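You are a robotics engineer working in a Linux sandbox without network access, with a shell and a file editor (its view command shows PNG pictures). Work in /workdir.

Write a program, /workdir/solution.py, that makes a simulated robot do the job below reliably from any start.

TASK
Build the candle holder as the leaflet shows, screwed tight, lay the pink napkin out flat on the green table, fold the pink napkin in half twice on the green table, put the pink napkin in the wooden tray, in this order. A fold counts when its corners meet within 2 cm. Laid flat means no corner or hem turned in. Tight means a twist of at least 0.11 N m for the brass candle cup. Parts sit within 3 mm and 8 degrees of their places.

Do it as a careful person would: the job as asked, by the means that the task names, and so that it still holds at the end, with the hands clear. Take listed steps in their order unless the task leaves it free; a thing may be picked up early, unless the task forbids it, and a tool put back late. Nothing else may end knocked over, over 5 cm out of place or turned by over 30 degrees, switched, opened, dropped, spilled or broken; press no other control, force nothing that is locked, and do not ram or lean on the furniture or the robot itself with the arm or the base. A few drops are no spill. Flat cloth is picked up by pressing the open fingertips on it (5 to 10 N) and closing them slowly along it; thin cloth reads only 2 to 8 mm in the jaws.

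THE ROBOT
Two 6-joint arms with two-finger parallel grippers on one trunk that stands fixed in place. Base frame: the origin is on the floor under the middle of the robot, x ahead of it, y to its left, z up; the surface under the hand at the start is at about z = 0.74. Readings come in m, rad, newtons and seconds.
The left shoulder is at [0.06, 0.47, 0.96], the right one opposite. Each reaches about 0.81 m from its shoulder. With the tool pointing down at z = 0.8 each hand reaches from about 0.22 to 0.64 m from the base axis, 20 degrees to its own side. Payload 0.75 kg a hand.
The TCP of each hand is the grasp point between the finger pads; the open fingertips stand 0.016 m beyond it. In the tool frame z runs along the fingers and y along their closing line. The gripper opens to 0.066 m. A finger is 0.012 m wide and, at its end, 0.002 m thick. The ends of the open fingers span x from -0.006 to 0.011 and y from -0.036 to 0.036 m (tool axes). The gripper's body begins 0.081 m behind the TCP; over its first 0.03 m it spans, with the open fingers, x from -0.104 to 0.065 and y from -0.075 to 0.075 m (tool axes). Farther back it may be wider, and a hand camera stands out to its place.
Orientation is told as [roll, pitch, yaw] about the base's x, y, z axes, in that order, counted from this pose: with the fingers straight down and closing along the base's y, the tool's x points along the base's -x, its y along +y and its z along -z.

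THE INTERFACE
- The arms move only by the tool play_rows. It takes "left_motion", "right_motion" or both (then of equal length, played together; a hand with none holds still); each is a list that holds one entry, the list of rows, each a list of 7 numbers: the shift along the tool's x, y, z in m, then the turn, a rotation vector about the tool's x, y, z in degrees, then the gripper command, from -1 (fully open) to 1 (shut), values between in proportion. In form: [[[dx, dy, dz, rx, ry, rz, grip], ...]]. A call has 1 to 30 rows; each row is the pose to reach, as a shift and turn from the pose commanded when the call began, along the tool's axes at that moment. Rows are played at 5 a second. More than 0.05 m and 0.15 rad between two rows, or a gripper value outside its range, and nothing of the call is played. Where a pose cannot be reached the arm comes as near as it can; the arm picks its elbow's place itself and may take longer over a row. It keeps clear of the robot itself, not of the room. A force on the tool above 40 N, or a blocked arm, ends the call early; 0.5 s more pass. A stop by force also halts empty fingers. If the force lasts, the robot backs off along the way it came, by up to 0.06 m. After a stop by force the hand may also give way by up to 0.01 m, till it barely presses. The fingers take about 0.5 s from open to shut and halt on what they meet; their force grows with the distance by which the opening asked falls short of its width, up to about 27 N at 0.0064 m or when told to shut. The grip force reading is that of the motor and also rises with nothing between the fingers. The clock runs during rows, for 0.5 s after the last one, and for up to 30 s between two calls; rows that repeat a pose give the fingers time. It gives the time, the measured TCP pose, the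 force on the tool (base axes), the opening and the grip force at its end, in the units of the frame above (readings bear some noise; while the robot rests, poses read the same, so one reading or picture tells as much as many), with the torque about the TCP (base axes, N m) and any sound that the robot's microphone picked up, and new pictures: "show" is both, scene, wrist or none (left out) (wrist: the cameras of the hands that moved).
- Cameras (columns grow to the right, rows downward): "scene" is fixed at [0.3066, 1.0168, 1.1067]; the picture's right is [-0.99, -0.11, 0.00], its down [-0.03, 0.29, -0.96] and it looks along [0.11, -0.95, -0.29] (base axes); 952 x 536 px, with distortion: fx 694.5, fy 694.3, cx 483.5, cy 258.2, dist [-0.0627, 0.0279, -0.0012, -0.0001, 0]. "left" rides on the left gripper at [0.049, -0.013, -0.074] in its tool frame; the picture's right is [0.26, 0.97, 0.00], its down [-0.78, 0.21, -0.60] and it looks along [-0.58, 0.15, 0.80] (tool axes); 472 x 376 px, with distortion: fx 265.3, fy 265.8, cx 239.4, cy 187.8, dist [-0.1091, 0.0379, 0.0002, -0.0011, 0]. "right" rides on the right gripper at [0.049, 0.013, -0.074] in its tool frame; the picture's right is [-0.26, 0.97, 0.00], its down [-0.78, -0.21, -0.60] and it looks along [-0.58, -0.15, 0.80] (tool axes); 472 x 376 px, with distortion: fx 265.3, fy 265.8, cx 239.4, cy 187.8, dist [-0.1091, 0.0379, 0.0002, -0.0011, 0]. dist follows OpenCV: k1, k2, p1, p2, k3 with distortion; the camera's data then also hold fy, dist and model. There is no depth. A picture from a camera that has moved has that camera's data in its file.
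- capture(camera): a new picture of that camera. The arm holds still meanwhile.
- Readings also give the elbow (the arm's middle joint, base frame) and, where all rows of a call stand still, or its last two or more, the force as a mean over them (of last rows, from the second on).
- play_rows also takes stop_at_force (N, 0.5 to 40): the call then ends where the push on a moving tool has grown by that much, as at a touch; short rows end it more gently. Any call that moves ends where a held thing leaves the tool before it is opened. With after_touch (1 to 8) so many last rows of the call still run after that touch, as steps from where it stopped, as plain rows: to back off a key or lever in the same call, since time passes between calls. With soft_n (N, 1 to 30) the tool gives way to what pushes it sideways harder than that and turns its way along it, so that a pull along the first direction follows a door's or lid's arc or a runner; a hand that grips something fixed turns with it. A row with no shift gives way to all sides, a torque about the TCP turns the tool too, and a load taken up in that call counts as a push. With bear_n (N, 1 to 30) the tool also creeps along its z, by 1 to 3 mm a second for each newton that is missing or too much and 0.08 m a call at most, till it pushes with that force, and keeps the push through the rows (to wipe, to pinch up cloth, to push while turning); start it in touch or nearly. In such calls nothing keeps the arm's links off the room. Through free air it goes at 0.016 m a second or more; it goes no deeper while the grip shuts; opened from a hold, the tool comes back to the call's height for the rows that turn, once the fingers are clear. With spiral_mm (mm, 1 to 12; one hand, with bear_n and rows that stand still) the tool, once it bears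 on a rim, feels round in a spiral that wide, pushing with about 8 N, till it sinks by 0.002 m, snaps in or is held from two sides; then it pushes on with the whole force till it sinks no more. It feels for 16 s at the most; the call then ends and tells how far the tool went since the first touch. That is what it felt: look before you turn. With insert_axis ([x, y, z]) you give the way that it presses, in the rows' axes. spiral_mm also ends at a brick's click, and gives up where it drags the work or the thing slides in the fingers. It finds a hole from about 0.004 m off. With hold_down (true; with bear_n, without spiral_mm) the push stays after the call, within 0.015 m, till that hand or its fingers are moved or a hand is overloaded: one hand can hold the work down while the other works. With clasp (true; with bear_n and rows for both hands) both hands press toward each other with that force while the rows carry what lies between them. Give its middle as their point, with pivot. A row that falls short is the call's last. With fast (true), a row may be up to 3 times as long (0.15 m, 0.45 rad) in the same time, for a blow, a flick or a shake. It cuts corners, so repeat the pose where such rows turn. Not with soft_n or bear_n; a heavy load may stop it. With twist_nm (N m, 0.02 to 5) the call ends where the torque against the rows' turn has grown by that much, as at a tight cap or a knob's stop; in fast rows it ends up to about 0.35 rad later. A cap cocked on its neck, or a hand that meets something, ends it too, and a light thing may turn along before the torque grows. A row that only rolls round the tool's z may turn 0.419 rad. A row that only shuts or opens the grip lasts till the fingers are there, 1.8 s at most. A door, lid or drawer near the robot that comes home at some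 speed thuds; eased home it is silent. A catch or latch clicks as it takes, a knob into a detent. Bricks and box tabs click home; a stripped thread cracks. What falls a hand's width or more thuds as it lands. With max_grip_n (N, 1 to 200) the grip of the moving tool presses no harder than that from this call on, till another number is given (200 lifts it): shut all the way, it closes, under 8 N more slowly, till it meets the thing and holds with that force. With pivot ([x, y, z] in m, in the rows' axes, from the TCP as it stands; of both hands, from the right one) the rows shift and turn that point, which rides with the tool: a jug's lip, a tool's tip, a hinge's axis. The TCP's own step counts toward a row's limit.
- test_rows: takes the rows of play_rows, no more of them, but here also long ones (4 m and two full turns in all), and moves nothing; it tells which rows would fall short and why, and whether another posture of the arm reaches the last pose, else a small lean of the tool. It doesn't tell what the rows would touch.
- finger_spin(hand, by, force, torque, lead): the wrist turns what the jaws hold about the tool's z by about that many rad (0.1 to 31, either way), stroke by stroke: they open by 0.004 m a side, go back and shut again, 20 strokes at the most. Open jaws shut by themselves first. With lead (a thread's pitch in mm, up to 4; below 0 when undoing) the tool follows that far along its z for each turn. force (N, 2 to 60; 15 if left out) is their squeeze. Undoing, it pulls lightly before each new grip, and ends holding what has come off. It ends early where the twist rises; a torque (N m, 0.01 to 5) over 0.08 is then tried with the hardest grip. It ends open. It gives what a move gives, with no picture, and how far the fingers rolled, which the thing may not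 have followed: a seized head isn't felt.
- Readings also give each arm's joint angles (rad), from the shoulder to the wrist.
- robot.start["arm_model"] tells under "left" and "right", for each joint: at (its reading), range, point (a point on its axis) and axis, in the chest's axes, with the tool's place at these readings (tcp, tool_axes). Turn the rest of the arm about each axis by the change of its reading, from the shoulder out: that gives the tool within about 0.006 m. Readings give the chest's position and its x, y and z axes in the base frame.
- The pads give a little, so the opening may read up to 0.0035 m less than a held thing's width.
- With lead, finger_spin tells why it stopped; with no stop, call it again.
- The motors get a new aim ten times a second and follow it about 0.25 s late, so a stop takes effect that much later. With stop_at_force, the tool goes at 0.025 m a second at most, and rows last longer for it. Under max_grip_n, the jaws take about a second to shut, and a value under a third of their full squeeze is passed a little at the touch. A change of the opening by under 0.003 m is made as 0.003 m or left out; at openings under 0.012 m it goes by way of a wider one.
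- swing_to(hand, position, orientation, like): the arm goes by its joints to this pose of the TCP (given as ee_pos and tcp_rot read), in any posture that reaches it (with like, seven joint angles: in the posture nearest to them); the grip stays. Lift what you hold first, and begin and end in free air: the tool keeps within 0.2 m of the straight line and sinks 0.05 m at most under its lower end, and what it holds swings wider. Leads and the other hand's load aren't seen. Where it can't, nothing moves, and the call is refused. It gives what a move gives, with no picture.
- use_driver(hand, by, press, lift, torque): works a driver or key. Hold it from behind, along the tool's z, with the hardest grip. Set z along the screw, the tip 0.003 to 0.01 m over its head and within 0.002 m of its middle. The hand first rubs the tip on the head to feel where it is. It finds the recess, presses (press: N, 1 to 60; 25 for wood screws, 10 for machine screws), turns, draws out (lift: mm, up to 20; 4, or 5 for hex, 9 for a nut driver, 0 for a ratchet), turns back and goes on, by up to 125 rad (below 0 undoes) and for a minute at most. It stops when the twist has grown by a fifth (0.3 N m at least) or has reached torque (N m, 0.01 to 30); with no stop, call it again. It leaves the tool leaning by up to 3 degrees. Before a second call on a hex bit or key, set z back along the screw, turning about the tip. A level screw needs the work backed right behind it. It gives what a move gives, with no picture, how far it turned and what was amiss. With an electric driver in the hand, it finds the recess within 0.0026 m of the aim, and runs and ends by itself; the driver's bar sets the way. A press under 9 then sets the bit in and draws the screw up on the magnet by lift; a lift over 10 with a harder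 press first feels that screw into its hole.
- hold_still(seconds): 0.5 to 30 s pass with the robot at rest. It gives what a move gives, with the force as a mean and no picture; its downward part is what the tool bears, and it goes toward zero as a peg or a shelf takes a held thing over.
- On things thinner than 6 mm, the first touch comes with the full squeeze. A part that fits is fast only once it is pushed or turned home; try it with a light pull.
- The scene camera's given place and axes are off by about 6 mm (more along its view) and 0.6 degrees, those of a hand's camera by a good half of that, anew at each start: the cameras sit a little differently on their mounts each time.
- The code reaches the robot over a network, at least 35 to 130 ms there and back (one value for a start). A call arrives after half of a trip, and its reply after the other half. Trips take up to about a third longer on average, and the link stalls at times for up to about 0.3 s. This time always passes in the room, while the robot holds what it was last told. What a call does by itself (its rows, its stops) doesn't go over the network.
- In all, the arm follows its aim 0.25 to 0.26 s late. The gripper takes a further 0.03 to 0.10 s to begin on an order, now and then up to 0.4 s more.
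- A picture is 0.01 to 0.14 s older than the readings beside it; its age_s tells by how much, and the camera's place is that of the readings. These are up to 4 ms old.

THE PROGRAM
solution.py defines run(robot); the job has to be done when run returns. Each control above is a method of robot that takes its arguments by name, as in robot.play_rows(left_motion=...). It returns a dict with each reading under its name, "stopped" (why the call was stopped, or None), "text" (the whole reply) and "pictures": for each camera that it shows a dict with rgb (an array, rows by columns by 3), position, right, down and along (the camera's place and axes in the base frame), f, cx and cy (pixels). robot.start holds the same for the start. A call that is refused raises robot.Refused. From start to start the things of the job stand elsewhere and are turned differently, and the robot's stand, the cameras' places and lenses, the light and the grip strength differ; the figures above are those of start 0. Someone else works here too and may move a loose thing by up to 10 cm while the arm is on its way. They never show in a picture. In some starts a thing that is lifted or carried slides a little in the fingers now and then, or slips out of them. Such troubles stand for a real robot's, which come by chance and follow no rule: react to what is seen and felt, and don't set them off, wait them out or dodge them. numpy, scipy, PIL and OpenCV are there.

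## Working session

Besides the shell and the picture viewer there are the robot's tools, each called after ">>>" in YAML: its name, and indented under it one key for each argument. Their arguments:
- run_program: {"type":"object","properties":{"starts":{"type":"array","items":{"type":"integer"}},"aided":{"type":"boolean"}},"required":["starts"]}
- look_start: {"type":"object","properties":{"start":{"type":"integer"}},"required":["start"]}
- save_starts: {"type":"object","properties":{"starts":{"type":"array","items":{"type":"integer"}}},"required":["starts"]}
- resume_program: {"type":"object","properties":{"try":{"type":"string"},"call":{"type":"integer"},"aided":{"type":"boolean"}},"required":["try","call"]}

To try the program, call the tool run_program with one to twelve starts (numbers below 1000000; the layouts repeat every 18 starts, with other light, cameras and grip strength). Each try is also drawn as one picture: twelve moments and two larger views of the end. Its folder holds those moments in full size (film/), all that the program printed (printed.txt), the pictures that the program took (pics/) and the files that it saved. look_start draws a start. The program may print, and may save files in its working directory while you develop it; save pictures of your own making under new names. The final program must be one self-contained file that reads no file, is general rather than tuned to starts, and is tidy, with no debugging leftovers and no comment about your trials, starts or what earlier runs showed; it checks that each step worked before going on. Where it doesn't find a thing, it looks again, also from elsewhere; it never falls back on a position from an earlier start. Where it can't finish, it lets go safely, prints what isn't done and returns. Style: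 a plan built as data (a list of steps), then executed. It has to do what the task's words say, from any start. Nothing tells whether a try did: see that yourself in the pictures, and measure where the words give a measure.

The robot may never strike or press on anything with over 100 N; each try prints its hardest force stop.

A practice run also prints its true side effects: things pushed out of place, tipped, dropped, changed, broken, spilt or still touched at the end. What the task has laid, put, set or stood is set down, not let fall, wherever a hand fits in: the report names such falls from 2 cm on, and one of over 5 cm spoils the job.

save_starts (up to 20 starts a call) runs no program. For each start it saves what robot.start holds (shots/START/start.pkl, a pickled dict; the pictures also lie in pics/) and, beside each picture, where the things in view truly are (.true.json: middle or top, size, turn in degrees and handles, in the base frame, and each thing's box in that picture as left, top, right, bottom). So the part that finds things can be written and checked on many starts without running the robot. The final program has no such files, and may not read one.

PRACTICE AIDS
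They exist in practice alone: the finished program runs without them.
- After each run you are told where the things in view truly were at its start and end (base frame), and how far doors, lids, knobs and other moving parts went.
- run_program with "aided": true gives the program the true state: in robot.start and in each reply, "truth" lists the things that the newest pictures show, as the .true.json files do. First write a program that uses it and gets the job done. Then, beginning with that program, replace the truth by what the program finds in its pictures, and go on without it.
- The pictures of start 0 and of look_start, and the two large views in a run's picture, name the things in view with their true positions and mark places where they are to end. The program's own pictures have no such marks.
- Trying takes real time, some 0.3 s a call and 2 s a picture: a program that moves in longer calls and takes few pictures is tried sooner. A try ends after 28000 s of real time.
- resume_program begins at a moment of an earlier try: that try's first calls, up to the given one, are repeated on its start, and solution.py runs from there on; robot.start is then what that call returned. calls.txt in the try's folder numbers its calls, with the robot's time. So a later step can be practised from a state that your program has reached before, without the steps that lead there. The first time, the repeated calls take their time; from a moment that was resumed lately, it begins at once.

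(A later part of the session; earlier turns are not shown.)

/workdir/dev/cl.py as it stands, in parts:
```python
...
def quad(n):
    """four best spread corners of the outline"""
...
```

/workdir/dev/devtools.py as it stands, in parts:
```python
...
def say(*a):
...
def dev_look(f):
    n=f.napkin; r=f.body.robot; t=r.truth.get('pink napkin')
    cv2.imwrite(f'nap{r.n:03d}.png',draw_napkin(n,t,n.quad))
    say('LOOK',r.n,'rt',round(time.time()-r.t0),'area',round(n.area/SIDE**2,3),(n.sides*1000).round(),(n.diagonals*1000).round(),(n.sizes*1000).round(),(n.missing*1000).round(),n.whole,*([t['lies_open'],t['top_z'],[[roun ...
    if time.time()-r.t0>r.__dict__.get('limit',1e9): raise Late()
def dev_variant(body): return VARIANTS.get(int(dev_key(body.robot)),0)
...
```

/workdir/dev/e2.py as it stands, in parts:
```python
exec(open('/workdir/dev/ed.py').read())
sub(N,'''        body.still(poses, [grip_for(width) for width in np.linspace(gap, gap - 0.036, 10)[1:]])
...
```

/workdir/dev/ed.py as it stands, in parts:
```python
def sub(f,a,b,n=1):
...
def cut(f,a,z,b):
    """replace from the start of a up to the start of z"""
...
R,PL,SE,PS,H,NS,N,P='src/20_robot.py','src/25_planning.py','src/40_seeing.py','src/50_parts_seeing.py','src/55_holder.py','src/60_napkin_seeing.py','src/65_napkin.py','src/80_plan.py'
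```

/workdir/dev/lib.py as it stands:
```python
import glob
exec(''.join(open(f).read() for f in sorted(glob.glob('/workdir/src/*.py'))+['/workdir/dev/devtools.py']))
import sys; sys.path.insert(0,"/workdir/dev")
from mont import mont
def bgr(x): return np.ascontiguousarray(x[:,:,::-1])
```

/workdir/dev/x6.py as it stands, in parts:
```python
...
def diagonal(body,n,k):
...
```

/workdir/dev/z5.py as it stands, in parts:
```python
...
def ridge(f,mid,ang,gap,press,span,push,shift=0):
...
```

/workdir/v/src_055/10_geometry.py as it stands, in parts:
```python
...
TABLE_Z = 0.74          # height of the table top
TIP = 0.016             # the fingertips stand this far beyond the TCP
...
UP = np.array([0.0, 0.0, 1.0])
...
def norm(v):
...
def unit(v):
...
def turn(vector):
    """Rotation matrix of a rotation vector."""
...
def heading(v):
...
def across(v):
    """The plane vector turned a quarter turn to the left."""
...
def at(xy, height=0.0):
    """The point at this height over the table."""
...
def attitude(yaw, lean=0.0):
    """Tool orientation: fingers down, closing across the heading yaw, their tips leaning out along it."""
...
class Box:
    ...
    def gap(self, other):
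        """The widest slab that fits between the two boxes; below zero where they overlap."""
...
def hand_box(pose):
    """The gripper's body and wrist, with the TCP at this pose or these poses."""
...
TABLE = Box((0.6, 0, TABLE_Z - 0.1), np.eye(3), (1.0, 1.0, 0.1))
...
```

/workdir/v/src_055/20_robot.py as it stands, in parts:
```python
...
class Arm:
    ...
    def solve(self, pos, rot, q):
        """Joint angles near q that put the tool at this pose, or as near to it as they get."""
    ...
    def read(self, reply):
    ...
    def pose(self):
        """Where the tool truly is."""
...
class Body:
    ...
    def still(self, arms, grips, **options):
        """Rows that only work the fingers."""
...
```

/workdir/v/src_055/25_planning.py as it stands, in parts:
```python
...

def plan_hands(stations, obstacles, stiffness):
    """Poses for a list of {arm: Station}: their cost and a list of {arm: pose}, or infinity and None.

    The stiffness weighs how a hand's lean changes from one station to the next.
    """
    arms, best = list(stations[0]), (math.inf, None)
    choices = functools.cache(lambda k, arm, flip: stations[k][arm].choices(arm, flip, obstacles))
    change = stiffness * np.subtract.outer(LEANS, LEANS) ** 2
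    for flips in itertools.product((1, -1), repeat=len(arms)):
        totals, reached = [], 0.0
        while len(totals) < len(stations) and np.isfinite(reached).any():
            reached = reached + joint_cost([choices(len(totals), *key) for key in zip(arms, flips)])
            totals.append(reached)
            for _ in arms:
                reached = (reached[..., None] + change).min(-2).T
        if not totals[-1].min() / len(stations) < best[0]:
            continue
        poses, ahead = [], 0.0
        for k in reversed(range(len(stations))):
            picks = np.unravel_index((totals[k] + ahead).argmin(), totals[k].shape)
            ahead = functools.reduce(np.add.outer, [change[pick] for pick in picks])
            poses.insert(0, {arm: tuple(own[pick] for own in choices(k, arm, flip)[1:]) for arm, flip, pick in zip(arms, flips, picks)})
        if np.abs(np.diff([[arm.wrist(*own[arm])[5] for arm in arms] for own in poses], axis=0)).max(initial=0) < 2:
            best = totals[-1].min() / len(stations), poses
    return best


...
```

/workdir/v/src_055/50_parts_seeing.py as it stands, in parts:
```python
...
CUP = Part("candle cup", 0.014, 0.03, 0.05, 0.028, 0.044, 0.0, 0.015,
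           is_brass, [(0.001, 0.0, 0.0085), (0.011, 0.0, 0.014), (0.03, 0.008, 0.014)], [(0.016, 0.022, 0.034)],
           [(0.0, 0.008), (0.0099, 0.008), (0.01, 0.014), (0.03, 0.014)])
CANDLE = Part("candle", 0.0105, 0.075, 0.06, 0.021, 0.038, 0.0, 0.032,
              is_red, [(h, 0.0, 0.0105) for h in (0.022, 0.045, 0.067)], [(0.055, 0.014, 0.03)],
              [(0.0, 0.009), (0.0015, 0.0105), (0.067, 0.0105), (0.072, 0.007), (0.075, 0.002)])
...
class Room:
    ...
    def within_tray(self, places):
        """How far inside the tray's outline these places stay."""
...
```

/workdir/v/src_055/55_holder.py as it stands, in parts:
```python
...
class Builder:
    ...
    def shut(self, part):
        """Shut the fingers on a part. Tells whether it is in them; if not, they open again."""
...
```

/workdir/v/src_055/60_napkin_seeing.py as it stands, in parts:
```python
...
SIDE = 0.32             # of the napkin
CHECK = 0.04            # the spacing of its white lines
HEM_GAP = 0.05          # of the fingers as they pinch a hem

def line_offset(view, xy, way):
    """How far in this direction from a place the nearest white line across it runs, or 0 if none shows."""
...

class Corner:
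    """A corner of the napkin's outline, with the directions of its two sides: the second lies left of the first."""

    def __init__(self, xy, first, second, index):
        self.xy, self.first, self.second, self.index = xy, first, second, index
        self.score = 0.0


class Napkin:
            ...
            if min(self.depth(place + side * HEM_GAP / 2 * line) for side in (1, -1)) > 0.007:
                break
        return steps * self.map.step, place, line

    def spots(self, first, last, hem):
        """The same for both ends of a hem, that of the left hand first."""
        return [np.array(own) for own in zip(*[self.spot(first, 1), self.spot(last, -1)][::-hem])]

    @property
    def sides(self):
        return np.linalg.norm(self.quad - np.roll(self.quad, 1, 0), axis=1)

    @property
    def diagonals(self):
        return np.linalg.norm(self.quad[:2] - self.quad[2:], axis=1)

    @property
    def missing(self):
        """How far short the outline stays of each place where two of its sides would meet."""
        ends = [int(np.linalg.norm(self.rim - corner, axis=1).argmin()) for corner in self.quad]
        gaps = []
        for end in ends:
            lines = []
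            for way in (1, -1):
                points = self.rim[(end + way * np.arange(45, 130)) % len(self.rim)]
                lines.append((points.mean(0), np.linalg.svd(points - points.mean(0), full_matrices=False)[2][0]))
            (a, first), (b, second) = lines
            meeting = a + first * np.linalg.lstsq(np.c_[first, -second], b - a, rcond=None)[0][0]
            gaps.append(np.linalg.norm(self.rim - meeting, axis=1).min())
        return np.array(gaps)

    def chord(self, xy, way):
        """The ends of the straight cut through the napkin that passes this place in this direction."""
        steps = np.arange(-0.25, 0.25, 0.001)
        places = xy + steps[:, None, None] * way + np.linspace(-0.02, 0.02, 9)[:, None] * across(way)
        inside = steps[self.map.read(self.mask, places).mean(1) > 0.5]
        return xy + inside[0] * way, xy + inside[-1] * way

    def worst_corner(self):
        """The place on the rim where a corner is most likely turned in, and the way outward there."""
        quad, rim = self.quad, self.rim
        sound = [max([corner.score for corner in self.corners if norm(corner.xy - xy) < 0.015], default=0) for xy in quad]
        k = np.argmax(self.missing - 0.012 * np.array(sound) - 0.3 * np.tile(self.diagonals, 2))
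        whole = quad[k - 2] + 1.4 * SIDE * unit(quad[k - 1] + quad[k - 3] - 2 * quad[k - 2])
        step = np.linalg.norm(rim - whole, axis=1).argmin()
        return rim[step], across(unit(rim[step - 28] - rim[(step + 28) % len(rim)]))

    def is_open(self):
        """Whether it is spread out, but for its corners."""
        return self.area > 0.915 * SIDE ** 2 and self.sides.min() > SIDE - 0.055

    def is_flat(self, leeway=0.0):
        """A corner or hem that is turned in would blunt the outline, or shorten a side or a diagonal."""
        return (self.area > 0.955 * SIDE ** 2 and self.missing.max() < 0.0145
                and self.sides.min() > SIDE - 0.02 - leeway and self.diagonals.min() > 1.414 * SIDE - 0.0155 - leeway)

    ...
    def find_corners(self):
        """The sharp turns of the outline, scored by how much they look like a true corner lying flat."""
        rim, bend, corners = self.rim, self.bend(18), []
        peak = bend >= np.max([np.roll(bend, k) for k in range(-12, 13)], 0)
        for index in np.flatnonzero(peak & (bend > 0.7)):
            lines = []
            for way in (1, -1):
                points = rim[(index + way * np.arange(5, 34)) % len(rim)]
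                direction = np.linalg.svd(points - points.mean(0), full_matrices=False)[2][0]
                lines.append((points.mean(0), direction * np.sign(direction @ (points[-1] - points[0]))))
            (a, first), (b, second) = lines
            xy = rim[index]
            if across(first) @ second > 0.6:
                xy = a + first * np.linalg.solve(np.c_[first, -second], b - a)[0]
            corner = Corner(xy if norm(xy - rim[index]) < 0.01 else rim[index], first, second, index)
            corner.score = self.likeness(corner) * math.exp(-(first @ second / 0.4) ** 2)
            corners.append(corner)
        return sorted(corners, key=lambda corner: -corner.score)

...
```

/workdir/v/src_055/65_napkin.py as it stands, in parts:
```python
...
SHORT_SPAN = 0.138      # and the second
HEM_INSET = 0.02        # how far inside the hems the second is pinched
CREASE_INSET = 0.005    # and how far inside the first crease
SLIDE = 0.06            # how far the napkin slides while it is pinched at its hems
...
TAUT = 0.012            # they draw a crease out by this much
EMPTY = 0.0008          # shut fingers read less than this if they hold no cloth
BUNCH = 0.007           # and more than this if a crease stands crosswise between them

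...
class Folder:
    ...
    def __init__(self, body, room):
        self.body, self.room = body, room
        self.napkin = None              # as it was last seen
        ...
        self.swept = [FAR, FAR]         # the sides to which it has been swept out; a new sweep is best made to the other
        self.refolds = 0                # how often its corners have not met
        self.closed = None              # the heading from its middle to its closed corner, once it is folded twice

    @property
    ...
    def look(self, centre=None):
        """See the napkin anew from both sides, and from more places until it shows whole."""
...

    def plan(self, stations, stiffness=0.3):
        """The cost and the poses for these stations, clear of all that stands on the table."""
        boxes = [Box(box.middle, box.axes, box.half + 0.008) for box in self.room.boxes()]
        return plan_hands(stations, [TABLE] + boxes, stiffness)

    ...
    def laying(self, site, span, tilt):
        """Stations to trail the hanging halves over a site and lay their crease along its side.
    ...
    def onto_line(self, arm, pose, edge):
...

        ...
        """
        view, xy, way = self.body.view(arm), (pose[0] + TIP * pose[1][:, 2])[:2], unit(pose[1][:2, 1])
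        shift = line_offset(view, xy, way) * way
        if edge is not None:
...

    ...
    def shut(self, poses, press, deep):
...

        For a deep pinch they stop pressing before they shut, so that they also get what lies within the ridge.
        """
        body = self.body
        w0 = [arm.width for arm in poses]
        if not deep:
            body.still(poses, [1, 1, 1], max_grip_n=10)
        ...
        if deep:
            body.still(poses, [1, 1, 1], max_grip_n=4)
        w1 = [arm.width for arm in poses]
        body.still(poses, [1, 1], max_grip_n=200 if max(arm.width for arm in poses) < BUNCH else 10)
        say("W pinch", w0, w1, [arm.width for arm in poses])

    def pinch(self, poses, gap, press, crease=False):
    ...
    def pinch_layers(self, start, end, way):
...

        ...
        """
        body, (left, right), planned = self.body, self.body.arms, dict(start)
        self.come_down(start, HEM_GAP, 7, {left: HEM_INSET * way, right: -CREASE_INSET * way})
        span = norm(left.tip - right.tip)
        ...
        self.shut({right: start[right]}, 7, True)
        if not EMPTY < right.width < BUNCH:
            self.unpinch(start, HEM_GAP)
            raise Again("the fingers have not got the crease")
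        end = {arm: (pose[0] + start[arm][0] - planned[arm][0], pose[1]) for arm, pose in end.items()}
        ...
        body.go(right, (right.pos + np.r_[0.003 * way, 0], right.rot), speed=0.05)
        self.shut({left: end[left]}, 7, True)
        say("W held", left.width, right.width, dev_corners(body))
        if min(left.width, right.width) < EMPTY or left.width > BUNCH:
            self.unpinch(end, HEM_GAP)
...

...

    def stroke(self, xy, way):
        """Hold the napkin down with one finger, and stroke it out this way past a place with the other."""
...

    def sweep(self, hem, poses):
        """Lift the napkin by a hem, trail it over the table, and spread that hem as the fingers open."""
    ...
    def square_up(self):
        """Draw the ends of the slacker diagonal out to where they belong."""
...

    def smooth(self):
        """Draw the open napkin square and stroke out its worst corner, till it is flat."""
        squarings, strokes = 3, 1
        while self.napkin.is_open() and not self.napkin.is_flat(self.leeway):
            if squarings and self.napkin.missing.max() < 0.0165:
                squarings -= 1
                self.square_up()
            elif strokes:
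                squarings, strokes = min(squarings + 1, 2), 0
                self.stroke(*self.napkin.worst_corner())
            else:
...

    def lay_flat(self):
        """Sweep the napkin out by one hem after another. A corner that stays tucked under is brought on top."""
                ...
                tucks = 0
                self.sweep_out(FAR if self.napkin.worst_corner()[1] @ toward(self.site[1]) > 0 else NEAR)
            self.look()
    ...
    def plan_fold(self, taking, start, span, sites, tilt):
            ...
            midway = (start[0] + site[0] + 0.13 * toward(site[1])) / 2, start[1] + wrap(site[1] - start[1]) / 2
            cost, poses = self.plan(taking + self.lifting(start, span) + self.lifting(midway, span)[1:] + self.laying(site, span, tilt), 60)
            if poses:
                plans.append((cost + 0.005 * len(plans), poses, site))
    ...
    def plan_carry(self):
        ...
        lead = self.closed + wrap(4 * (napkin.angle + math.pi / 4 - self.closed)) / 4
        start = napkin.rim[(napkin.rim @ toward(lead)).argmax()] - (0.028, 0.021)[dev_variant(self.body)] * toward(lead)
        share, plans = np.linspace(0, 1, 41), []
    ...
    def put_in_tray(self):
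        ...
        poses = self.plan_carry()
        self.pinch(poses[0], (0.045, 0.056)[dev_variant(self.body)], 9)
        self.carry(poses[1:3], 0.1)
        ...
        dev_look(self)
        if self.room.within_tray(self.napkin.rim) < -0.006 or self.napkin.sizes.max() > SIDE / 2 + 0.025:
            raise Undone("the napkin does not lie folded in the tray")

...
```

```bash
cd /workdir; cat dev/a7.py | head -40; cat dev/fake.py; cat dev/z1.py dev/z2.py dev/z0.py dev/mk.sh
```

```text
"""left hand at the hem pinch"""
exec(open('/workdir/dev/lib.py').read())
import re
ims=[]
for s in sys.argv[1:]:
    s,_,k=s.partition(':'); run=s.replace('_','_start'); key=s.split('_')[1]; T=open(f'/workdir/runs/{run}/dev.txt').read().split('\n')
    i=[i for i,l in enumerate(T) if l.startswith('W line left') and any('again' in x for x in [x for x in T[:i] if x.startswith('W STEP')][-1:])][int(k or 0)]
    n=int(re.search(r'\[(\d+)\]',T[i-1]).group(1)); j=max(j for j in range(i,i+16) if T[j].startswith('W e')); m=int(re.search(r'\[(\d+)\]',T[j-1]).group(1))
    with open(f'/workdir/runs/{run}/log.pkl','rb') as f:
        for c in range(m+1):
            name,kw,r=pickle.load(f)
            if c==0: body=Body(Replay(r)); load_cal(body,key)
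            if c>=n-3 and 'left_ee_pos' in r: body.take(r)
            if c==n: p=r['pictures']['left']; p['rgb']=cv2.imdecode(p['rgb'],1); v=View(p,body.left); tr=[t for t in r['truth'] if t['name']=='pink napkin'][0]
    im=bgr(v.rgb).copy(); a=body.left
    for y in (-0.025,0.025):
        P=v.project([a.tip+a.rot@[x,y,0] for x in (-0.002,0.008)]).round().astype(int); cv2.line(im,tuple(P[0]),tuple(P[1]),(0,255,255),2)
    cv2.putText(im,f"{s} Lx {a.rot[:,0].round(2)} Rx {body.right.rot[:,0].round(1)}",(3,368),0,0.4,(0,255,255),1); ims.append(cv2.resize(im,None,fx=0.8,fy=0.8))
cv2.imwrite('/workdir/v/a.png',np.vstack([np.hstack(ims[k:k+5]) for k in range(0,len(ims),5)]))
"""Dry run: python3 fake.py RUN  -> runs solution.py's run() on a kinematic robot over a flat picture of that run's table."""
import sys, os, shutil
run=sys.argv[1]; key=run.split('_start')[1]
d=f'/workdir/v/fake_start{key}'; shutil.rmtree(d,ignore_errors=True); os.makedirs(d); os.chdir(d)
if os.environ.get('QUIET'): open('.link','w')
exec(open('/workdir/solution.py').read().replace("def run(robot)","def run_(robot)"))
Lg,B0,V0=logged_views('/workdir/runs/'+run); load_cal(B0,key,V0)
wv=[v for v in V0 if v.arm]
sel=[v for v in wv if str(v.n) in sys.argv[2].split(',')] if len(sys.argv)>2 else wv[-2:]
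TOP=Map(sel,(0.45,0.1),0.55); TINT=np.where(TOP.known[...,None],TOP.tint,0).astype(np.float32)
class Fake:
    class Refused(Exception): pass
    def __init__(s):
        s.start=Lg[0][2]; s.b=Body(Replay(s.start)); load_cal(s.b,key); s.r=dict(s.start); s.t=0
        s.cmd={a:a.chain(a.q+a.sag(a.q))[2:] for a in s.b.arms}; s.v0={a:[v for v in wv if v.cam==a.name][0] for a in s.b.arms}
        s.truth=sel[-1].truth; s.slack={a:np.zeros(6) for a in s.b.arms}; s.qc={a:a.q+a.sag(a.q) for a in s.b.arms}
    def put(s,a,pos,rot,grip):
        qc=a.solve(pos,rot,s.qc[a]); p,r=a.chain(qc)[2:]
        if norm(p-pos)>0.003: print('!!! short',a.name,pos,norm(p-pos))
        if (qc<a.limits[:,0]).any() or (qc>a.limits[:,1]).any(): print('!!! limit',a.name,qc)
        if pos[2]<0.9 and (pos[0]<0.215 or hand_box((pos+UP*0.012,rot)).gap(STAND)<-0.02): print('!!! stand',a.name,pos)
        s.slack[a]=np.clip(s.slack[a]+qc-s.qc[a],-1.2*a.STICK,1.2*a.STICK); s.qc[a]=qc
        q=qc-a.sag(qc)-s.slack[a]; p,r=a.chain(q)[2:]
        low=a.chain(q+a.offsets); low=(low[2]+TIP*low[3][:,2])[2]-TABLE_Z
        if low<0: q=a.solve(p-UP*low,r,q); p,r=a.chain(q)[2:]
        m=r@DOWN.T; j=np.array(s.r[a.name+'_joint angles'],float); j[a.JOINTS]=q
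        s.r.update({a.name+'_ee_pos':list(p.round(4)),a.name+'_tcp_rot':[math.atan2(m[2,1],m[2,2]),-math.asin(m[2,0]),math.atan2(m[1,0],m[0,0])],a.name+'_joint angles':list(j),a.name+'_width':round(max((1-grip)/2*OPENING,0.002),4)})
        a.read(s.r)
    def reply(s,**kw):
        return {**s.r,'t':s.t,'stopped':None,'text':'','pictures':{},'truth':list(s.truth.values()),**kw}
    def play_rows(s,**kw):
        M={a:np.array(kw[a.name+'_motion'][0]) for a in s.b.arms if a.name+'_motion' in kw}; n=len(next(iter(M.values())))
        assert 1<=n<=30 and all(len(m)==n for m in M.values())
        for a,m in M.items():
            dd=np.diff(np.r_[np.zeros((1,7)),m],axis=0)
            if np.linalg.norm(dd[:,:3],axis=1).max()>0.05 or (np.linalg.norm(np.radians(dd[:,3:6]),axis=1).max()>0.15 and np.abs(m[:,:5]).max()>0): print('!!! REFUSED',np.linalg.norm(dd[:,:3],axis=1).max(),np.linalg.norm(np.radians(dd[:,3:6]),axis=1).max())
        c0=dict(s.cmd); worst=9
        for k in range(n):
            for a,m in M.items():
                s.cmd[a]=(c0[a][0]+c0[a][1]@m[k,:3],c0[a][1]@turn(np.radians(m[k,3:6]))); s.put(a,*s.cmd[a],m[k,6])
            worst=min(worst,hand_box(s.b.left.pose).gap(hand_box(s.b.right.pose)))
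        if worst<0.005: print('!!! hands gap',worst)
        if 'bear_n' in kw:
            for a,m in M.items():
                s.cmd[a]=(s.cmd[a][0]-UP*min(0.08,a.tip[2]-TABLE_Z+0.008),s.cmd[a][1]); s.put(a,*s.cmd[a],m[-1,6])
        s.t+=0.5+0.2*n
        return s.reply()
    def hold_still(s,seconds): s.t+=seconds; return s.reply()
    def capture(s,camera):
        p=dict([v for v in V0 if v.cam==camera][0].raw)
        if camera!='scene':
            a=s.b.left if camera=='left' else s.b.right; v=s.v0[a]; tcp,tool=v.joints[2:]; pos,rot=a.chain(a.q)[2:]; T=rot@tool.T
            p['position']=pos+T@(v.told[0]-tcp); p['right'],p['down'],p['along']=(T@v.told[1]).T
            w=View(p,a); g=w.ground(np.stack(np.meshgrid(np.arange(w.size[0]),np.arange(w.size[1])),-1).astype(float))
            px=((g[...,:2]-TOP.origin)/TOP.step).astype(np.float32); t=cv2.remap(TINT,px[...,1],px[...,0],cv2.INTER_LINEAR)+a.table
            gg=t[...,2]-(t[...,0]+t[...,1])/3; im=np.clip(np.exp(np.dstack([gg+t[...,0],gg,gg+t[...,1]]))-4,0,255).astype(np.uint8); im[finger_mask(w,0)]=30; p['rgb']=im
        return s.reply(pictures={camera:p})
run_(Fake())
VARIANTS={18:0,20:1,21:0,23:1,24:0,25:1,26:0,27:1,30:0,31:1,32:0,34:1}
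LIMIT=2900
def run(robot):
    robot=Recorder(robot); body=Body(robot)
    room=Room(*calibrate(body))
    if os.path.exists('.link'): pickle.dump([(a.offsets,a.mount,0,a.table) for a in body.arms],open(f'/workdir/dev/cal/{dev_key(robot)}.pkl','wb'))
    b=Builder(body,room); f=Folder(body,room)
    dev_execute(robot,room,b,f,make_plan(b,f),LIMIT)
    for step in make_ending(b,f): execute([step])
def dev_clear(body,room,b):
    arm=body.left; ty=room.tray[0][1]+0.335 if room.tray else 0
    def true_places():
        body.view()
        for p in PARTS: room.places[p]=true_of(body,p)[:2]
    true_places()
    for _ in range(6):
        near=[p for p in PARTS if room.places[p][1]-p.radius<0.285]
        if not near: break
        p=max(near,key=lambda p:room.places[p][1]); x,y=room.places[p]
        rot=attitude(-math.pi/2); g=grip_for(min(1.3*p.radius,0.06))
        a=arm.reaching(at((x,y-p.radius-0.02),0.004),rot); z=arm.reaching(at((x,0.30+0.3*p.radius),0.004),rot)
        body.travel({arm:raised(a,0.11)},grip=g); body.go(arm,a); body.go(arm,z,speed=0.1); body.go(arm,raised(z,0.11))
        true_places()
    say('W cleared',{p.name:room.places[p].round(2).tolist() for p in PARTS})
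    body.travel({arm:park_pose(arm)})
def dev_setup(robot,clear=True):
    robot=Recorder(robot); body=Body(robot); key=dev_key(robot); f0=f'/workdir/dev/cal/room{key}.pkl'
    if os.path.exists(f0):
        load_cal(body,key); room,b,f=dev_restore(body,f'../dev/cal/room{key}.pkl')
        if robot.start['t']<0.5: body.travel({arm:park_pose(arm) for arm in body.arms})
    else:
        views,spots=calibrate(body)
        pickle.dump([(a.offsets,a.mount,0,a.table) for a in body.arms],open(f'/workdir/dev/cal/{key}.pkl','wb'))
        room=Room(views,spots); b=Builder(body,room); f=Folder(body,room); del views; f.find_napkin()
        body.travel({arm:park_pose(arm) for arm in body.arms})
        if not room.tray: f.find_tray()
        dev_save(robot,room,b,f); open(f0,'wb').write(open(f'state{robot.n:03d}.pkl','rb').read())
    if clear and robot.start['t']<0.5: dev_clear(body,room,b)
    return robot,body,room,b,f
def run(robot):
    robot=Recorder(robot); body=Body(robot); dev_cal(robot,body)
    views,spots=dev_survey(os.environ['RUN']); room=Room(views,spots); f=Folder(body,room); b=Builder(body,room); dev_save(robot,room,b,f); f.find_napkin()
    say('W napkin',f.napkin.centre,f.napkin.area/SIDE**2,room.tray)
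    body.move({arm:[park_pose(arm)] for arm in body.arms})
    VARIANTS[int(dev_key(robot))]=int(os.environ.get('VAR',0)); dev_clear(body,room,b); f.uncover(); room.built=list(PARTS); room.places={p:np.array([0.4,room.tray[0][1]+0.72]) for p in PARTS}
    f.choose_site(); f.look(); p=f.plan_sweep(f.hems()); say('W',bool(p)); f.sweep(*p); f.look()
    def shape(c,a,hx,hy):
        n=Napkin.__new__(Napkin); n.quad=c+np.array([(-1,1),(-1,-1),(1,-1),(1,1)])*(hx,hy)@turn(UP*a)[:2,:2].T; n.area=4*hx*hy; n.middle,n.angle,n.sizes=fit_rectangle(n.quad); n.centre=c
        n.rim=np.concatenate([np.linspace(p,q,int(norm(p-q)*1000),endpoint=False) for p,q in zip(n.quad,np.roll(n.quad,-1,0))]); n.corners=[]; n.map=Map.__new__(Map); n.map.step=0.001
        n.chord=lambda xy,w:(lambda h:(xy-((xy-c)@w+h)*w,xy+(h-(xy-c)@w)*w))(hx if abs(w@toward(a))>0.7 else hy)
        n.is_flat=lambda l=0:True; n.stagger=lambda w:np.zeros(2); f.napkin=n; return n
    shape(*f.site,0.15,0.155); f.sweep(*f.plan_sweep(f.hems())); f.look()
    for ks in ((0,3),(1,2)):
        n=shape(*f.site,0.16,0.16); n.corners=[Corner(n.quad[k],0,0,int(np.linalg.norm(n.rim-n.quad[k],axis=1).argmin())) for k in ks]
        for c in n.corners: c.score=0.8
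        f.swept=[FAR]; f.sweep(*f.plan_sweep(f.hems())); f.look()
    for sd in (NEAR,FAR): shape(*f.site,0.15,0.155); f.sweep_out(sd); f.look()
    for q in square(*f.site): f.stroke(q-0.015*unit(q-f.site[0]),unit(q-f.site[0])); f.look()
    f.stretch(*f.hems()[0][1:]); f.look(); f.sweep_out(); f.look()
    shape(*f.site,0.15,0.155); f.square_up(); f.look(); f.fetch(); f.look(); shape(*f.site,0.16,0.16)
    look=f.look; S=[]; pf=f.lay; f.lay=lambda p,s:(S.append(s),pf(p,s))[1]
    f.look=lambda c=None:(look(),shape(*S[-1],0.08,0.16))[1]; f.fold_once()
    f.look=lambda c=None:(look(),shape(*S[-1],0.08,0.08))[1]
    try: f.fold_again()
    except Undone as e: say('W',e)
    f.find_tray()
    try: f.put_in_tray()
    except Again as e: say('W',e)
    body.right.grip=1; body.right.width=0.002
    for step in make_ending(b,f): say('W',execute([step]))
    import resource; say('W mem',resource.getrusage(0).ru_maxrss/1000)
#!/bin/bash
cd /workdir; cat src/*.py dev/devtools.py $(for f in "$@"; do echo dev/$f; done) > solution.py; python3 -m py_compile solution.py && date
```

```bash
cd /workdir; sed -e 's/^    im=bgr.*/    a=body.left; print(s,k,"Lx",a.rot[:,0].round(2),"Rx",body.right.rot[:,0].round(2),"tips",a.tip[:2].round(3),body.right.tip[:2].round(3)); continue/' -e '/^cv2.imwrite/d' dev/a7.py > dev/b8.py; python3 dev/b8.py 055_18 055_20 055_20:2 055_21 055_23 055_24 055_25 055_26 055_26:1 055_27 055_30 055_31 055_32
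```

```text
055_18  Lx [-0.98 -0.2   0.  ] Rx [0.94 0.18 0.3 ] tips [0.504 0.094] [0.377 0.07 ]
055_20  Lx [-0.97 -0.2  -0.11] Rx [0.94 0.19 0.29] tips [0.508 0.083] [0.375 0.051]
055_20 2 Lx [-0.98 -0.15 -0.11] Rx [0.94 0.13 0.3 ] tips [0.505 0.083] [0.375 0.055]
055_21  Lx [-0.98 -0.17 -0.11] Rx [-0.75 -0.13 -0.65] tips [0.512 0.086] [0.386 0.066]
055_23  Lx [-0.98 -0.15 -0.1 ] Rx [0.94 0.15 0.29] tips [0.505 0.087] [0.372 0.066]
055_24  Lx [-0.96 -0.28  0.01] Rx [-0.84 -0.25 -0.48] tips [0.491 0.078] [0.36  0.042]
055_25  Lx [-0.98 -0.18 -0.1 ] Rx [-0.75 -0.14 -0.65] tips [0.509 0.089] [0.383 0.067]
055_26  Lx [-0.98 -0.18 -0.1 ] Rx [0.94 0.17 0.29] tips [0.506 0.082] [0.377 0.06 ]
055_26 1 Lx [-0.98 -0.18 -0.1 ] Rx [0.94 0.17 0.3 ] tips [0.509 0.086] [0.376 0.059]
055_27  Lx [-0.98 -0.17  0.  ] Rx [-0.81 -0.14 -0.57] tips [0.505 0.089] [0.382 0.065]
055_30  Lx [-0.98 -0.18 -0.  ] Rx [-0.86 -0.16 -0.49] tips [0.502 0.102] [0.371 0.073]
055_31  Lx [-0.98 -0.17  0.1 ] Rx [-0.86 -0.16 -0.49] tips [0.494 0.102] [0.378 0.078]
055_32  Lx [-0.98 -0.19 -0.01] Rx [-0.81 -0.16 -0.57] tips [0.51  0.089] [0.382 0.067]
```

```bash
cd /workdir; for b in 050 051 052 053 054; do echo == $b; python3 dev/a1.py $b | grep -oE '^[0-9]+ |F2 [0-9]+ sz\[[^]]*\]|T[0-9]+ sz\[[^]]*\]|w0[0-9.]*' | tr '\n' ' ' | fold -w 220; echo; done; grep -E "^W (STEP|AGAIN|fetch|in tray|sweep)|^LOOK" runs/055_start20/dev.txt | tail -8 | cut -c1-200; tail -3 runs/055_start20/printed.txt
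```

```text
== 050
1  F2 77 sz[209. 179.] F2 38 sz[172. 169.] 4  F2 207 sz[207. 182.] 10  F2 24 sz[171. 164.] w0.0038 T19 sz[163. 165.] 11  F2 27 sz[165. 173.] F2 67 sz[153. 191.] 15  F2 157 sz[194. 169.] 22  F2 41 sz[162. 160.] F2 151 sz[
187. 149.] 29  F2 37 sz[167. 168.] 33  F2 306 sz[168. 320.] F2 34 sz[186. 172.] F2 320 sz[168. 321.] F2 314 sz[165. 323.] F2 320 sz[171. 316.] F2 317 sz[168. 321.] 40  F2 148 sz[212. 169.] F2 34 sz[167. 169.] 51  58  F2 
319 sz[164. 327.] F2 298 sz[168. 327.] F2 20 sz[172. 172.] 69  F2 28 sz[174. 165.] 
== 051
1  F2 321 sz[172. 321.] F2 319 sz[177. 318.] F2 326 sz[167. 327.] F2 306 sz[170. 306.] F2 327 sz[165. 327.] F2 315 sz[171. 313.] F2 327 sz[170. 326.] F2 314 sz[170. 316.] F2 326 sz[168. 327.] F2 314 sz[170. 317.] 4  F2 2
07 sz[166. 114.] F2 299 sz[168. 323.] 11  F2 302 sz[175. 306.] F2 326 sz[167. 330.] F2 314 sz[181. 314.] F2 328 sz[174. 330.] F2 306 sz[173. 310.] 22  F2 309 sz[163. 322.] F2 308 sz[169. 319.] F2 312 sz[178. 318.] F2 287
 sz[176. 294.] F2 326 sz[168. 334.] F2 302 sz[173. 308.] F2 327 sz[169. 322.] F2 305 sz[169. 317.] 29  F2 294 sz[167. 298.] F2 325 sz[162. 322.] F2 319 sz[170. 308.] F2 327 sz[167. 324.] F2 318 sz[174. 309.] F2 330 sz[16
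3. 324.] F2 318 sz[170. 318.] F2 303 sz[166. 323.] 40  F2 311 sz[167. 324.] F2 303 sz[169. 330.] F2 309 sz[163. 318.] F2 286 sz[171. 292.] F2 324 sz[169. 329.] F2 304 sz[169. 314.] F2 325 sz[166. 333.] F2 296 sz[176. 303
.] 47  F2 320 sz[167. 323.] F2 290 sz[167. 291.] F2 326 sz[166. 327.] F2 308 sz[175. 303.] F2 326 sz[169. 325.] F2 307 sz[175. 308.] F2 329 sz[172. 330.] F2 292 sz[169. 296.] 58  F2 304 sz[172. 328.] F2 319 sz[169. 330.]
 F2 299 sz[165. 306.] F2 327 sz[163. 331.] F2 322 sz[170. 322.] F2 302 sz[172. 310.] 76  F2 322 sz[168. 320.] F2 289 sz[166. 298.] F2 328 sz[160. 333.] F2 321 sz[167. 325.] F2 319 sz[167. 320.] F2 300 sz[167. 305.] 94  F
2 320 sz[168. 329.] F2 307 sz[169. 310.] F2 327 sz[166. 335.] F2 291 sz[167. 298.] F2 326 sz[164. 336.] F2 300 sz[171. 306.] F2 328 sz[166. 334.] F2 302 sz[171. 309.] 112  F2 320 sz[168. 323.] F2 307 sz[166. 316.] F2 327
 sz[166. 331.] F2 296 sz[175. 304.] F2 326 sz[169. 334.] F2 312 sz[180. 324.] F2 303 sz[177. 317.] 130  F2 303 sz[167. 320.] F2 305 sz[169. 315.] F2 326 sz[161. 334.] F2 289 sz[169. 323.] F2 282 sz[173. 317.] F2 307 sz[1
69. 330.] F2 303 sz[169. 316.] 
== 052
1  F2 91 sz[175. 173.] 4  F2 109 sz[209. 190.] 11  F2 44 sz[190. 158.] 22  F2 161 sz[203. 174.] 29  F2 102 sz[167. 157.] 40  F2 37 sz[178. 174.] 47  F2 88 sz[164. 154.] 58  F2 75 sz[180. 153.] 76  F2 108 sz[195. 199.] 94
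  F2 85 sz[172. 161.] 112  F2 19 sz[168. 172.] 130  F2 90 sz[188. 182.] 
== 053
1  F2 75 sz[191. 177.] F2 70 sz[176. 144.] 4  F2 51 sz[180. 186.] 11  F2 231 sz[168. 174.] F2 91 sz[214. 117.] 22  F2 106 sz[167. 173.] F2 104 sz[167. 165.] 29  F2 207 sz[179. 177.] F2 158 sz[202. 115.] 40  47  F2 102 sz
[169. 171.] F2 96 sz[166. 167.] 58  76  F2 61 sz[169. 188.] F2 23 sz[171. 170.] 94  F2 143 sz[161. 174.] F2 135 sz[166. 158.] 112  F2 78 sz[180. 184.] F2 72 sz[185. 169.] 130  F2 72 sz[183. 165.] F2 65 sz[164. 166.] 
== 054
1  F2 284 sz[170. 302.] 4  F2 27 sz[178. 166.] 11  F2 22 sz[171. 165.] 22  F2 10 sz[170. 164.] 29  40  F2 127 sz[187. 182.] 47  F2 11 sz[166. 163.] 58  F2 24 sz[168. 177.] 76  F2 13 sz[166. 163.] 94  F2 296 sz[169. 310.]
 F2 115 sz[185. 219.] 112  F2 18 sz[167. 163.] 130  F2 8 sz[173. 166.] 
LOOK 648 rt 2755 area 0.251 [159. 150. 154. 145.] [211. 218.] [166. 159.] [ 7. 10.  8.  3.] True 0.27 0.761 [[566, 36, 2], [559, 41, 1], [552, 24, 3], [555, 18, 2]]
W STEP find the tray
W STEP put the napkin in the tray
W in tray (array([ 0.3853, -0.3204]), -0.014726215563702155) 0.00571177642530174
LOOK 674 rt 2959 area 0.265 [179. 167. 148. 138.] [220. 225.] [189. 172.] [17.  0.  5.  3.] True 0.26 0.769 [[289, -265, 7], [287, -273, 6], [310, -272, 8], [311, -258, 7]]
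W STEP set down the part in the hand
W STEP let go of the napkin
W STEP take the hands clear
fold the napkin in half again: the corners of the napkin do not meet
fold the napkin in half again: the fingers have not got the crease
left: ['late'] rt 2959
```

```bash
cd /workdir; cat > dev/e1.py <<'EOF'
exec(open('/workdir/dev/ed.py').read())
# ---- flat test
sub(NS,"CHECK = 0.04            # the spacing of its white lines","CHECK = 0.0394          # the spacing of its white lines")
sub(NS,'''class Corner:
    """A corner of the napkin's outline, with the directions of its two sides: the second lies left of the first."""
''','''def corner_pattern(steps, shifts):
    """The redness of a flat corner at these distances from its hems, with the first white lines this far inside them."""
    inside = np.clip(steps / 0.001 + 0.5, 0, 1)
    lines = [np.clip(2.7 - np.abs((steps - shift + CHECK / 2) % CHECK - CHECK / 2) / 0.001, 0, 1) for shift in shifts]
    return cv2.GaussianBlur((np.outer(inside, inside) * (1 - 0.55 * np.maximum.outer(*lines))).astype(np.float32), (0, 0), 1.2)


class Corner:
    """A corner of the napkin's outline, with the directions of its two sides: the second lies left of the first."""
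''')
cut(NS,'''    @property
    def missing(self):''','''    def chord(self''','''    def meeting(self, index, near, far):
        """Where the sides to either hand of a step along the rim meet, if they do, and their directions from there."""
        lines = []
        for way in (1, -1):
            points = self.rim[(index + way * np.arange(near, far)) % len(self.rim)]
            direction = np.linalg.svd(points - points.mean(0), full_matrices=False)[2][0]
            lines.append((points.mean(0), direction * np.sign(direction @ (points[-1] - points[0]))))
        (a, first), (b, second) = lines
        if across(first) @ second < 0.6:
            return self.rim[index], first, second
        return a + first * np.linalg.solve(np.c_[first, -second], b - a)[0], first, second

    def match_corner(self, xy):
        """How much of a flat corner's tip shows at this place on the rim, and how well the white lines fit one."""
        xy, first, second = self.meeting(int(np.linalg.norm(self.rim - xy, axis=1).argmin()), 20, 75)
        wide, top, fits = 0.001 * np.arange(-15, 66), self.map, []
        steps = wide[7:-7]
        least, both = np.minimum.outer(steps, steps), np.add.outer(steps, steps)
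        tip, inside = (least > 0.0015) & (both < 0.0165), least > 0.0035
        patterns = [corner_pattern(steps, shifts) for shifts in itertools.product((0.0008, 0.005), repeat=2)]
        for tint, seen in zip(top.tints, top.seen):
            red = top.read(np.where(seen, tint[..., 0], top.tint[..., 0]), xy + wide[:, None, None] * first + wide[:, None] * second)
            red = np.clip(red, 0, 0.55)
            scores = np.array([cv2.matchTemplate(red, pattern, cv2.TM_CCOEFF_NORMED) for pattern in patterns])
            k, i, j = np.unravel_index(scores.argmax(), scores.shape)
            pattern, red = patterns[k], red[i:i + len(steps), j:j + len(steps)]
            gain, base = np.polyfit(pattern.ravel(), red.ravel(), 1)
            if gain > 0.05 and red[inside].std() > 1e-4:
                fits.append((scores.max(), (red - base)[tip].sum() / (gain * pattern)[tip].sum(), np.corrcoef(red[inside], pattern[inside])[0, 1]))
        return (max(fits)[1], max(fit[2] for fit in fits)) if fits else (0.0, 0.0)

    @functools.cached_property
    def tips(self):
        """The same for the four corners of the quad."""
        return np.array([self.match_corner(xy) for xy in self.quad])

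''')
cut(NS,'''    def worst_corner(self):''','''    def is_open(self''','''    def worst_corner(self):
        """The way from the middle to the corner that is most likely turned in."""
        return self.quad[(self.tips / SOUND).min(1).argmin()] - self.centre

''')
sub(NS,'''        """A corner or hem that is turned in would blunt the outline, or shorten a side or a diagonal."""
        return (self.area > 0.955 * SIDE ** 2 and self.missing.max() < 0.0145
                and self.sides.min() > SIDE - 0.02 - leeway and self.diagonals.min() > 1.414 * SIDE - 0.0155 - leeway)''',
'''        """A corner or hem that is turned in would shorten a side or a diagonal, blunt a tip or shift the white lines."""
        return (self.area > 0.955 * SIDE ** 2 and self.sides.min() > SIDE - 0.02 - leeway
                and self.diagonals.min() > 1.414 * SIDE - 0.0165 - leeway and (self.tips > SOUND - 12 * leeway).all())''')
sub(NS,'''HEM_GAP = 0.05 ''','''SOUND = np.array([0.4, 0.6])    # the least that a flat corner shows of its tip, and the least fit of its white lines
HEM_GAP = 0.05 ''')
cut(NS,'''            lines = []
            for way in (1, -1):
                points = rim[(index + way * np.arange(5, 34))''','''            corner = Corner(''','''            xy, first, second = self.meeting(index, 5, 34)
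''')
cut(N,'''    def stroke(self, xy, way):''','''    def sweep(self, hem''','')
cut(N,'''    def smooth(self):''','''    def lay_flat(self''','''    def smooth(self):
        """Draw the open napkin square till it is flat, as long as no tip is plainly turned in."""
        for again in range(3):
            napkin = self.napkin
            if not napkin.is_open() or napkin.is_flat(self.leeway) or (napkin.tips < (0.12, 0.25 * again)).any():
                break
            self.square_up()
            self.look()

''')
sub(N,"self.napkin.worst_corner()[1] @ toward","self.napkin.worst_corner() @ toward")
# ---- fold 2
sub(N,'''HEM_INSET = 0.02        # how far inside the hems the second is pinched
CREASE_INSET = 0.005    # and how far inside the first crease''','''HEM_INSET = 0.022       # how far inside the hems the second is pinched
CREASE_INSET = 0.002    # and how far inside the first crease''')
sub(N,'''BUNCH = 0.007 ''','''LAYERS = 0.0027         # more than this if they gently hold a ridge in two layers
BUNCH = 0.007 ''')
sub(N,'''        self.refolds = 0                # how often its corners have not met
''','''        self.refolds = 0                # how often its corners have not met
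        self.misses = 0                 # how often the fingers have just missed its first crease
''')
sub(N,'''        view, xy, way = self.body.view(arm), (pose[0] + TIP * pose[1][:, 2])[:2], unit(pose[1][:2, 1])
        shift = line_offset(view, xy, way) * way''','''        lower_edge = [0.003 - 0.005 * np.clip(pose[1][2, 0] / 0.2, -1, 1), 0, TIP]
        view, xy, way = self.body.view(arm), (pose[0] + pose[1] @ lower_edge)[:2], unit(pose[1][:2, 1])
        shift = line_offset(view, xy, way) * way''')
sub(N,'''        For a deep pinch they stop pressing before they shut, so that they also get what lies within the ridge.
''','''        For a deep pinch they stop pressing before they shut, so that they also get what lies within the ridge.
        Returns how thick that is before the squeeze.
''')
sub(N,'''        w1 = [arm.width for arm in poses]
        body.still(poses, [1, 1], max_grip_n=200 if max(arm.width for arm in poses) < BUNCH else 10)
        say("W pinch", w0, w1, [arm.width for arm in poses])
''','''        thick = max(arm.width for arm in poses)
        body.still(poses, [1, 1], max_grip_n=200 if thick < BUNCH else 10)
        say("W pinch", [thick], [thick], [arm.width for arm in poses])
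        return thick
''')
sub(N,'''        w0 = [arm.width for arm in poses]
''','')
sub(N,"right: -CREASE_INSET * way})","right: -(CREASE_INSET + 0.003 * self.misses) * way})")
sub(N,'''        if not EMPTY < right.width < BUNCH:
''','''        if not EMPTY < right.width < BUNCH:
            self.misses = (self.misses + 1) % 4 if right.width <= EMPTY else 0
''')
sub(N,'''        self.shut({left: end[left]}, 7, True)''','''        thick = self.shut({left: end[left]}, 7, True)''')
sub(N,"< EMPTY or left.width > BUNCH:","< EMPTY or thick < LAYERS or left.width > BUNCH:")
sub(PL,'''def plan_hands(stations, obstacles, stiffness):''','''def plan_hands(stations, obstacles, stiffness, flipped):''')
sub(PL,'''    The stiffness weighs how a hand's lean changes from one station to the next.
''','''    The stiffness weighs how a hand's lean changes from one station to the next. Flipped is what it costs
    for a hand to have its camera to the right of the closing heading.
''')
sub(PL,"totals, reached = [], 0.0","totals, reached = [], flipped * len(stations) * flips.count(-1)")
sub(N,"def plan(self, stations, stiffness=0.3):","def plan(self, stations, stiffness=0.3, flipped=0.0):")
sub(N,"[TABLE] + boxes, stiffness)","[TABLE] + boxes, stiffness, flipped)")
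sub(N,"+ self.laying(site, span, tilt), 60)","+ self.laying(site, span, tilt),\n                                    60, FLIPPED * len(taking))")
sub(N,"EMPTY = 0.0008 ","FLIPPED = 1.5\nEMPTY = 0.0008 ")
# ---- carry
sub(N,"(0.028, 0.021)[dev_variant(self.body)]","0.021")
sub(N,"(0.045, 0.056)[dev_variant(self.body)]","0.056")
sub(N,'''        if self.room.within_tray(self.napkin.rim) < -0.006 or self.napkin.sizes.max() > SIDE / 2 + 0.025:
''','''        spare = self.napkin.sizes - SIDE / 2
        if self.room.within_tray(self.napkin.rim) < -0.006 or spare.max() > 0.025 or spare.sum() > 0.029 + 0.003 * self.refolds:
            self.refolds += 1
''')
EOF
python3 dev/e1.py; grep -n "missing" src/*.py dev/devtools.py | cut -c1-120; sed -i 's/(n.missing\*1000).round()/n.tips.T.round(2).tolist() if n.is_open() else "[0]"/' dev/devtools.py; sed -n '/def find_corners/,/return sorted/p' src/60_napkin_seeing.py
```

```text
dev/devtools.py:103:    say('LOOK',r.n,'rt',round(time.time()-r.t0),'area',round(n.area/SIDE**2,3),(n.sides*1000).round(
    def find_corners(self):
        """The sharp turns of the outline, scored by how much they look like a true corner lying flat."""
        rim, bend, corners = self.rim, self.bend(18), []
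        peak = bend >= np.max([np.roll(bend, k) for k in range(-12, 13)], 0)
        for index in np.flatnonzero(peak & (bend > 0.7)):
            xy, first, second = self.meeting(index, 5, 34)
            corner = Corner(xy if norm(xy - rim[index]) < 0.01 else rim[index], first, second, index)
            corner.score = self.likeness(corner) * math.exp(-(first @ second / 0.4) ** 2)
            corners.append(corner)
        return sorted(corners, key=lambda corner: -corner.score)
```

```bash
cd /workdir; cat > dev/b9.py <<'EOF'
exec(open('/workdir/dev/lib.py').read())
axis=np.array([1.0,0,0]); xy=np.array([0.4,0.3])
for part in (CUP,CANDLE):
  for way in (1,-1):
    out=[]
    for lean in (0.6,0.65,0.7,0.75,0.8,0.85,0.9,0.95,1.0):
        rot=attitude(heading(-way*axis),way*lean)
        grasp=at(xy,part.radius)+axis*(part.hold+0.005-part.height/2)
        lowest=min(0.008*rot[2,0],-0.002*rot[2,0]); pos=grasp-rot[:,2]*(TIP+(part.radius+lowest)/rot[2,2])
        foot=at(xy,part.radius)-axis*part.height/2; R=turn(np.cross(axis,UP)*math.pi/2)
        out.append((lean,round(1000*float(hand_box((pos,rot)).gap(TABLE))),round(1000*float(hand_box((at(xy)+R@(pos-foot),R@rot)).gap(TABLE))),round(1000*((at(xy)+R@(pos+TIP*rot[:,2]-foot))[2]-TABLE_Z))))
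    print(part.name,way,out)
EOF
python3 dev/b9.py; grep -h -A14 "W lying" runs/0[2-5]*/dev.txt | grep -E "W (lying|put|AGAIN)" | cut -c1-150 | grep -B1 "W put" | tail -24
```

```text
candle cup 1 [(0.6, 43, -21, 14), (0.65, 38, -15, 13), (0.7, 33, -8, 13), (0.75, 28, -2, 12), (0.8, 23, 4, 11), (0.85, 17, 11, 11), (0.9, 12, 17, 10), (0.95, 7, 23, 10), (1.0, 1, 29, 9)]
candle cup -1 [(0.6, 18, 9, 11), (0.65, 11, 14, 10), (0.7, 4, 18, 9), (0.75, -3, 23, 8), (0.8, -10, 27, 7), (0.85, -17, 31, 6), (0.9, -23, 35, 4), (0.95, -30, 39, 3), (1.0, -37, 42, 1)]
candle 1 [(0.6, 43, -2, 33), (0.65, 38, 5, 33), (0.7, 33, 12, 32), (0.75, 28, 18, 32), (0.8, 23, 25, 32), (0.85, 17, 32, 32), (0.9, 12, 38, 32), (0.95, 7, 45, 31), (1.0, 1, 52, 31)]
candle -1 [(0.6, 18, 28, 31), (0.65, 11, 33, 30), (0.7, 4, 38, 29), (0.75, -3, 43, 28), (0.8, -10, 48, 28), (0.85, -17, 52, 27), (0.9, -23, 57, 26), (0.95, -30, 61, 25), (1.0, -37, 65, 23)]
W lying candle cup [0.4708 0.3239] [0.6773 0.7357 0.    ] 0.9322446143154969 [ 0.0018 -0.0003  0.    ] [-0.415  -0.4927 -0.7648]
W put candle cup [0.4772 0.3273 0.7371] [-3.9  0.2  2.1] [-0.1208 -0.756  -0.6434]
```

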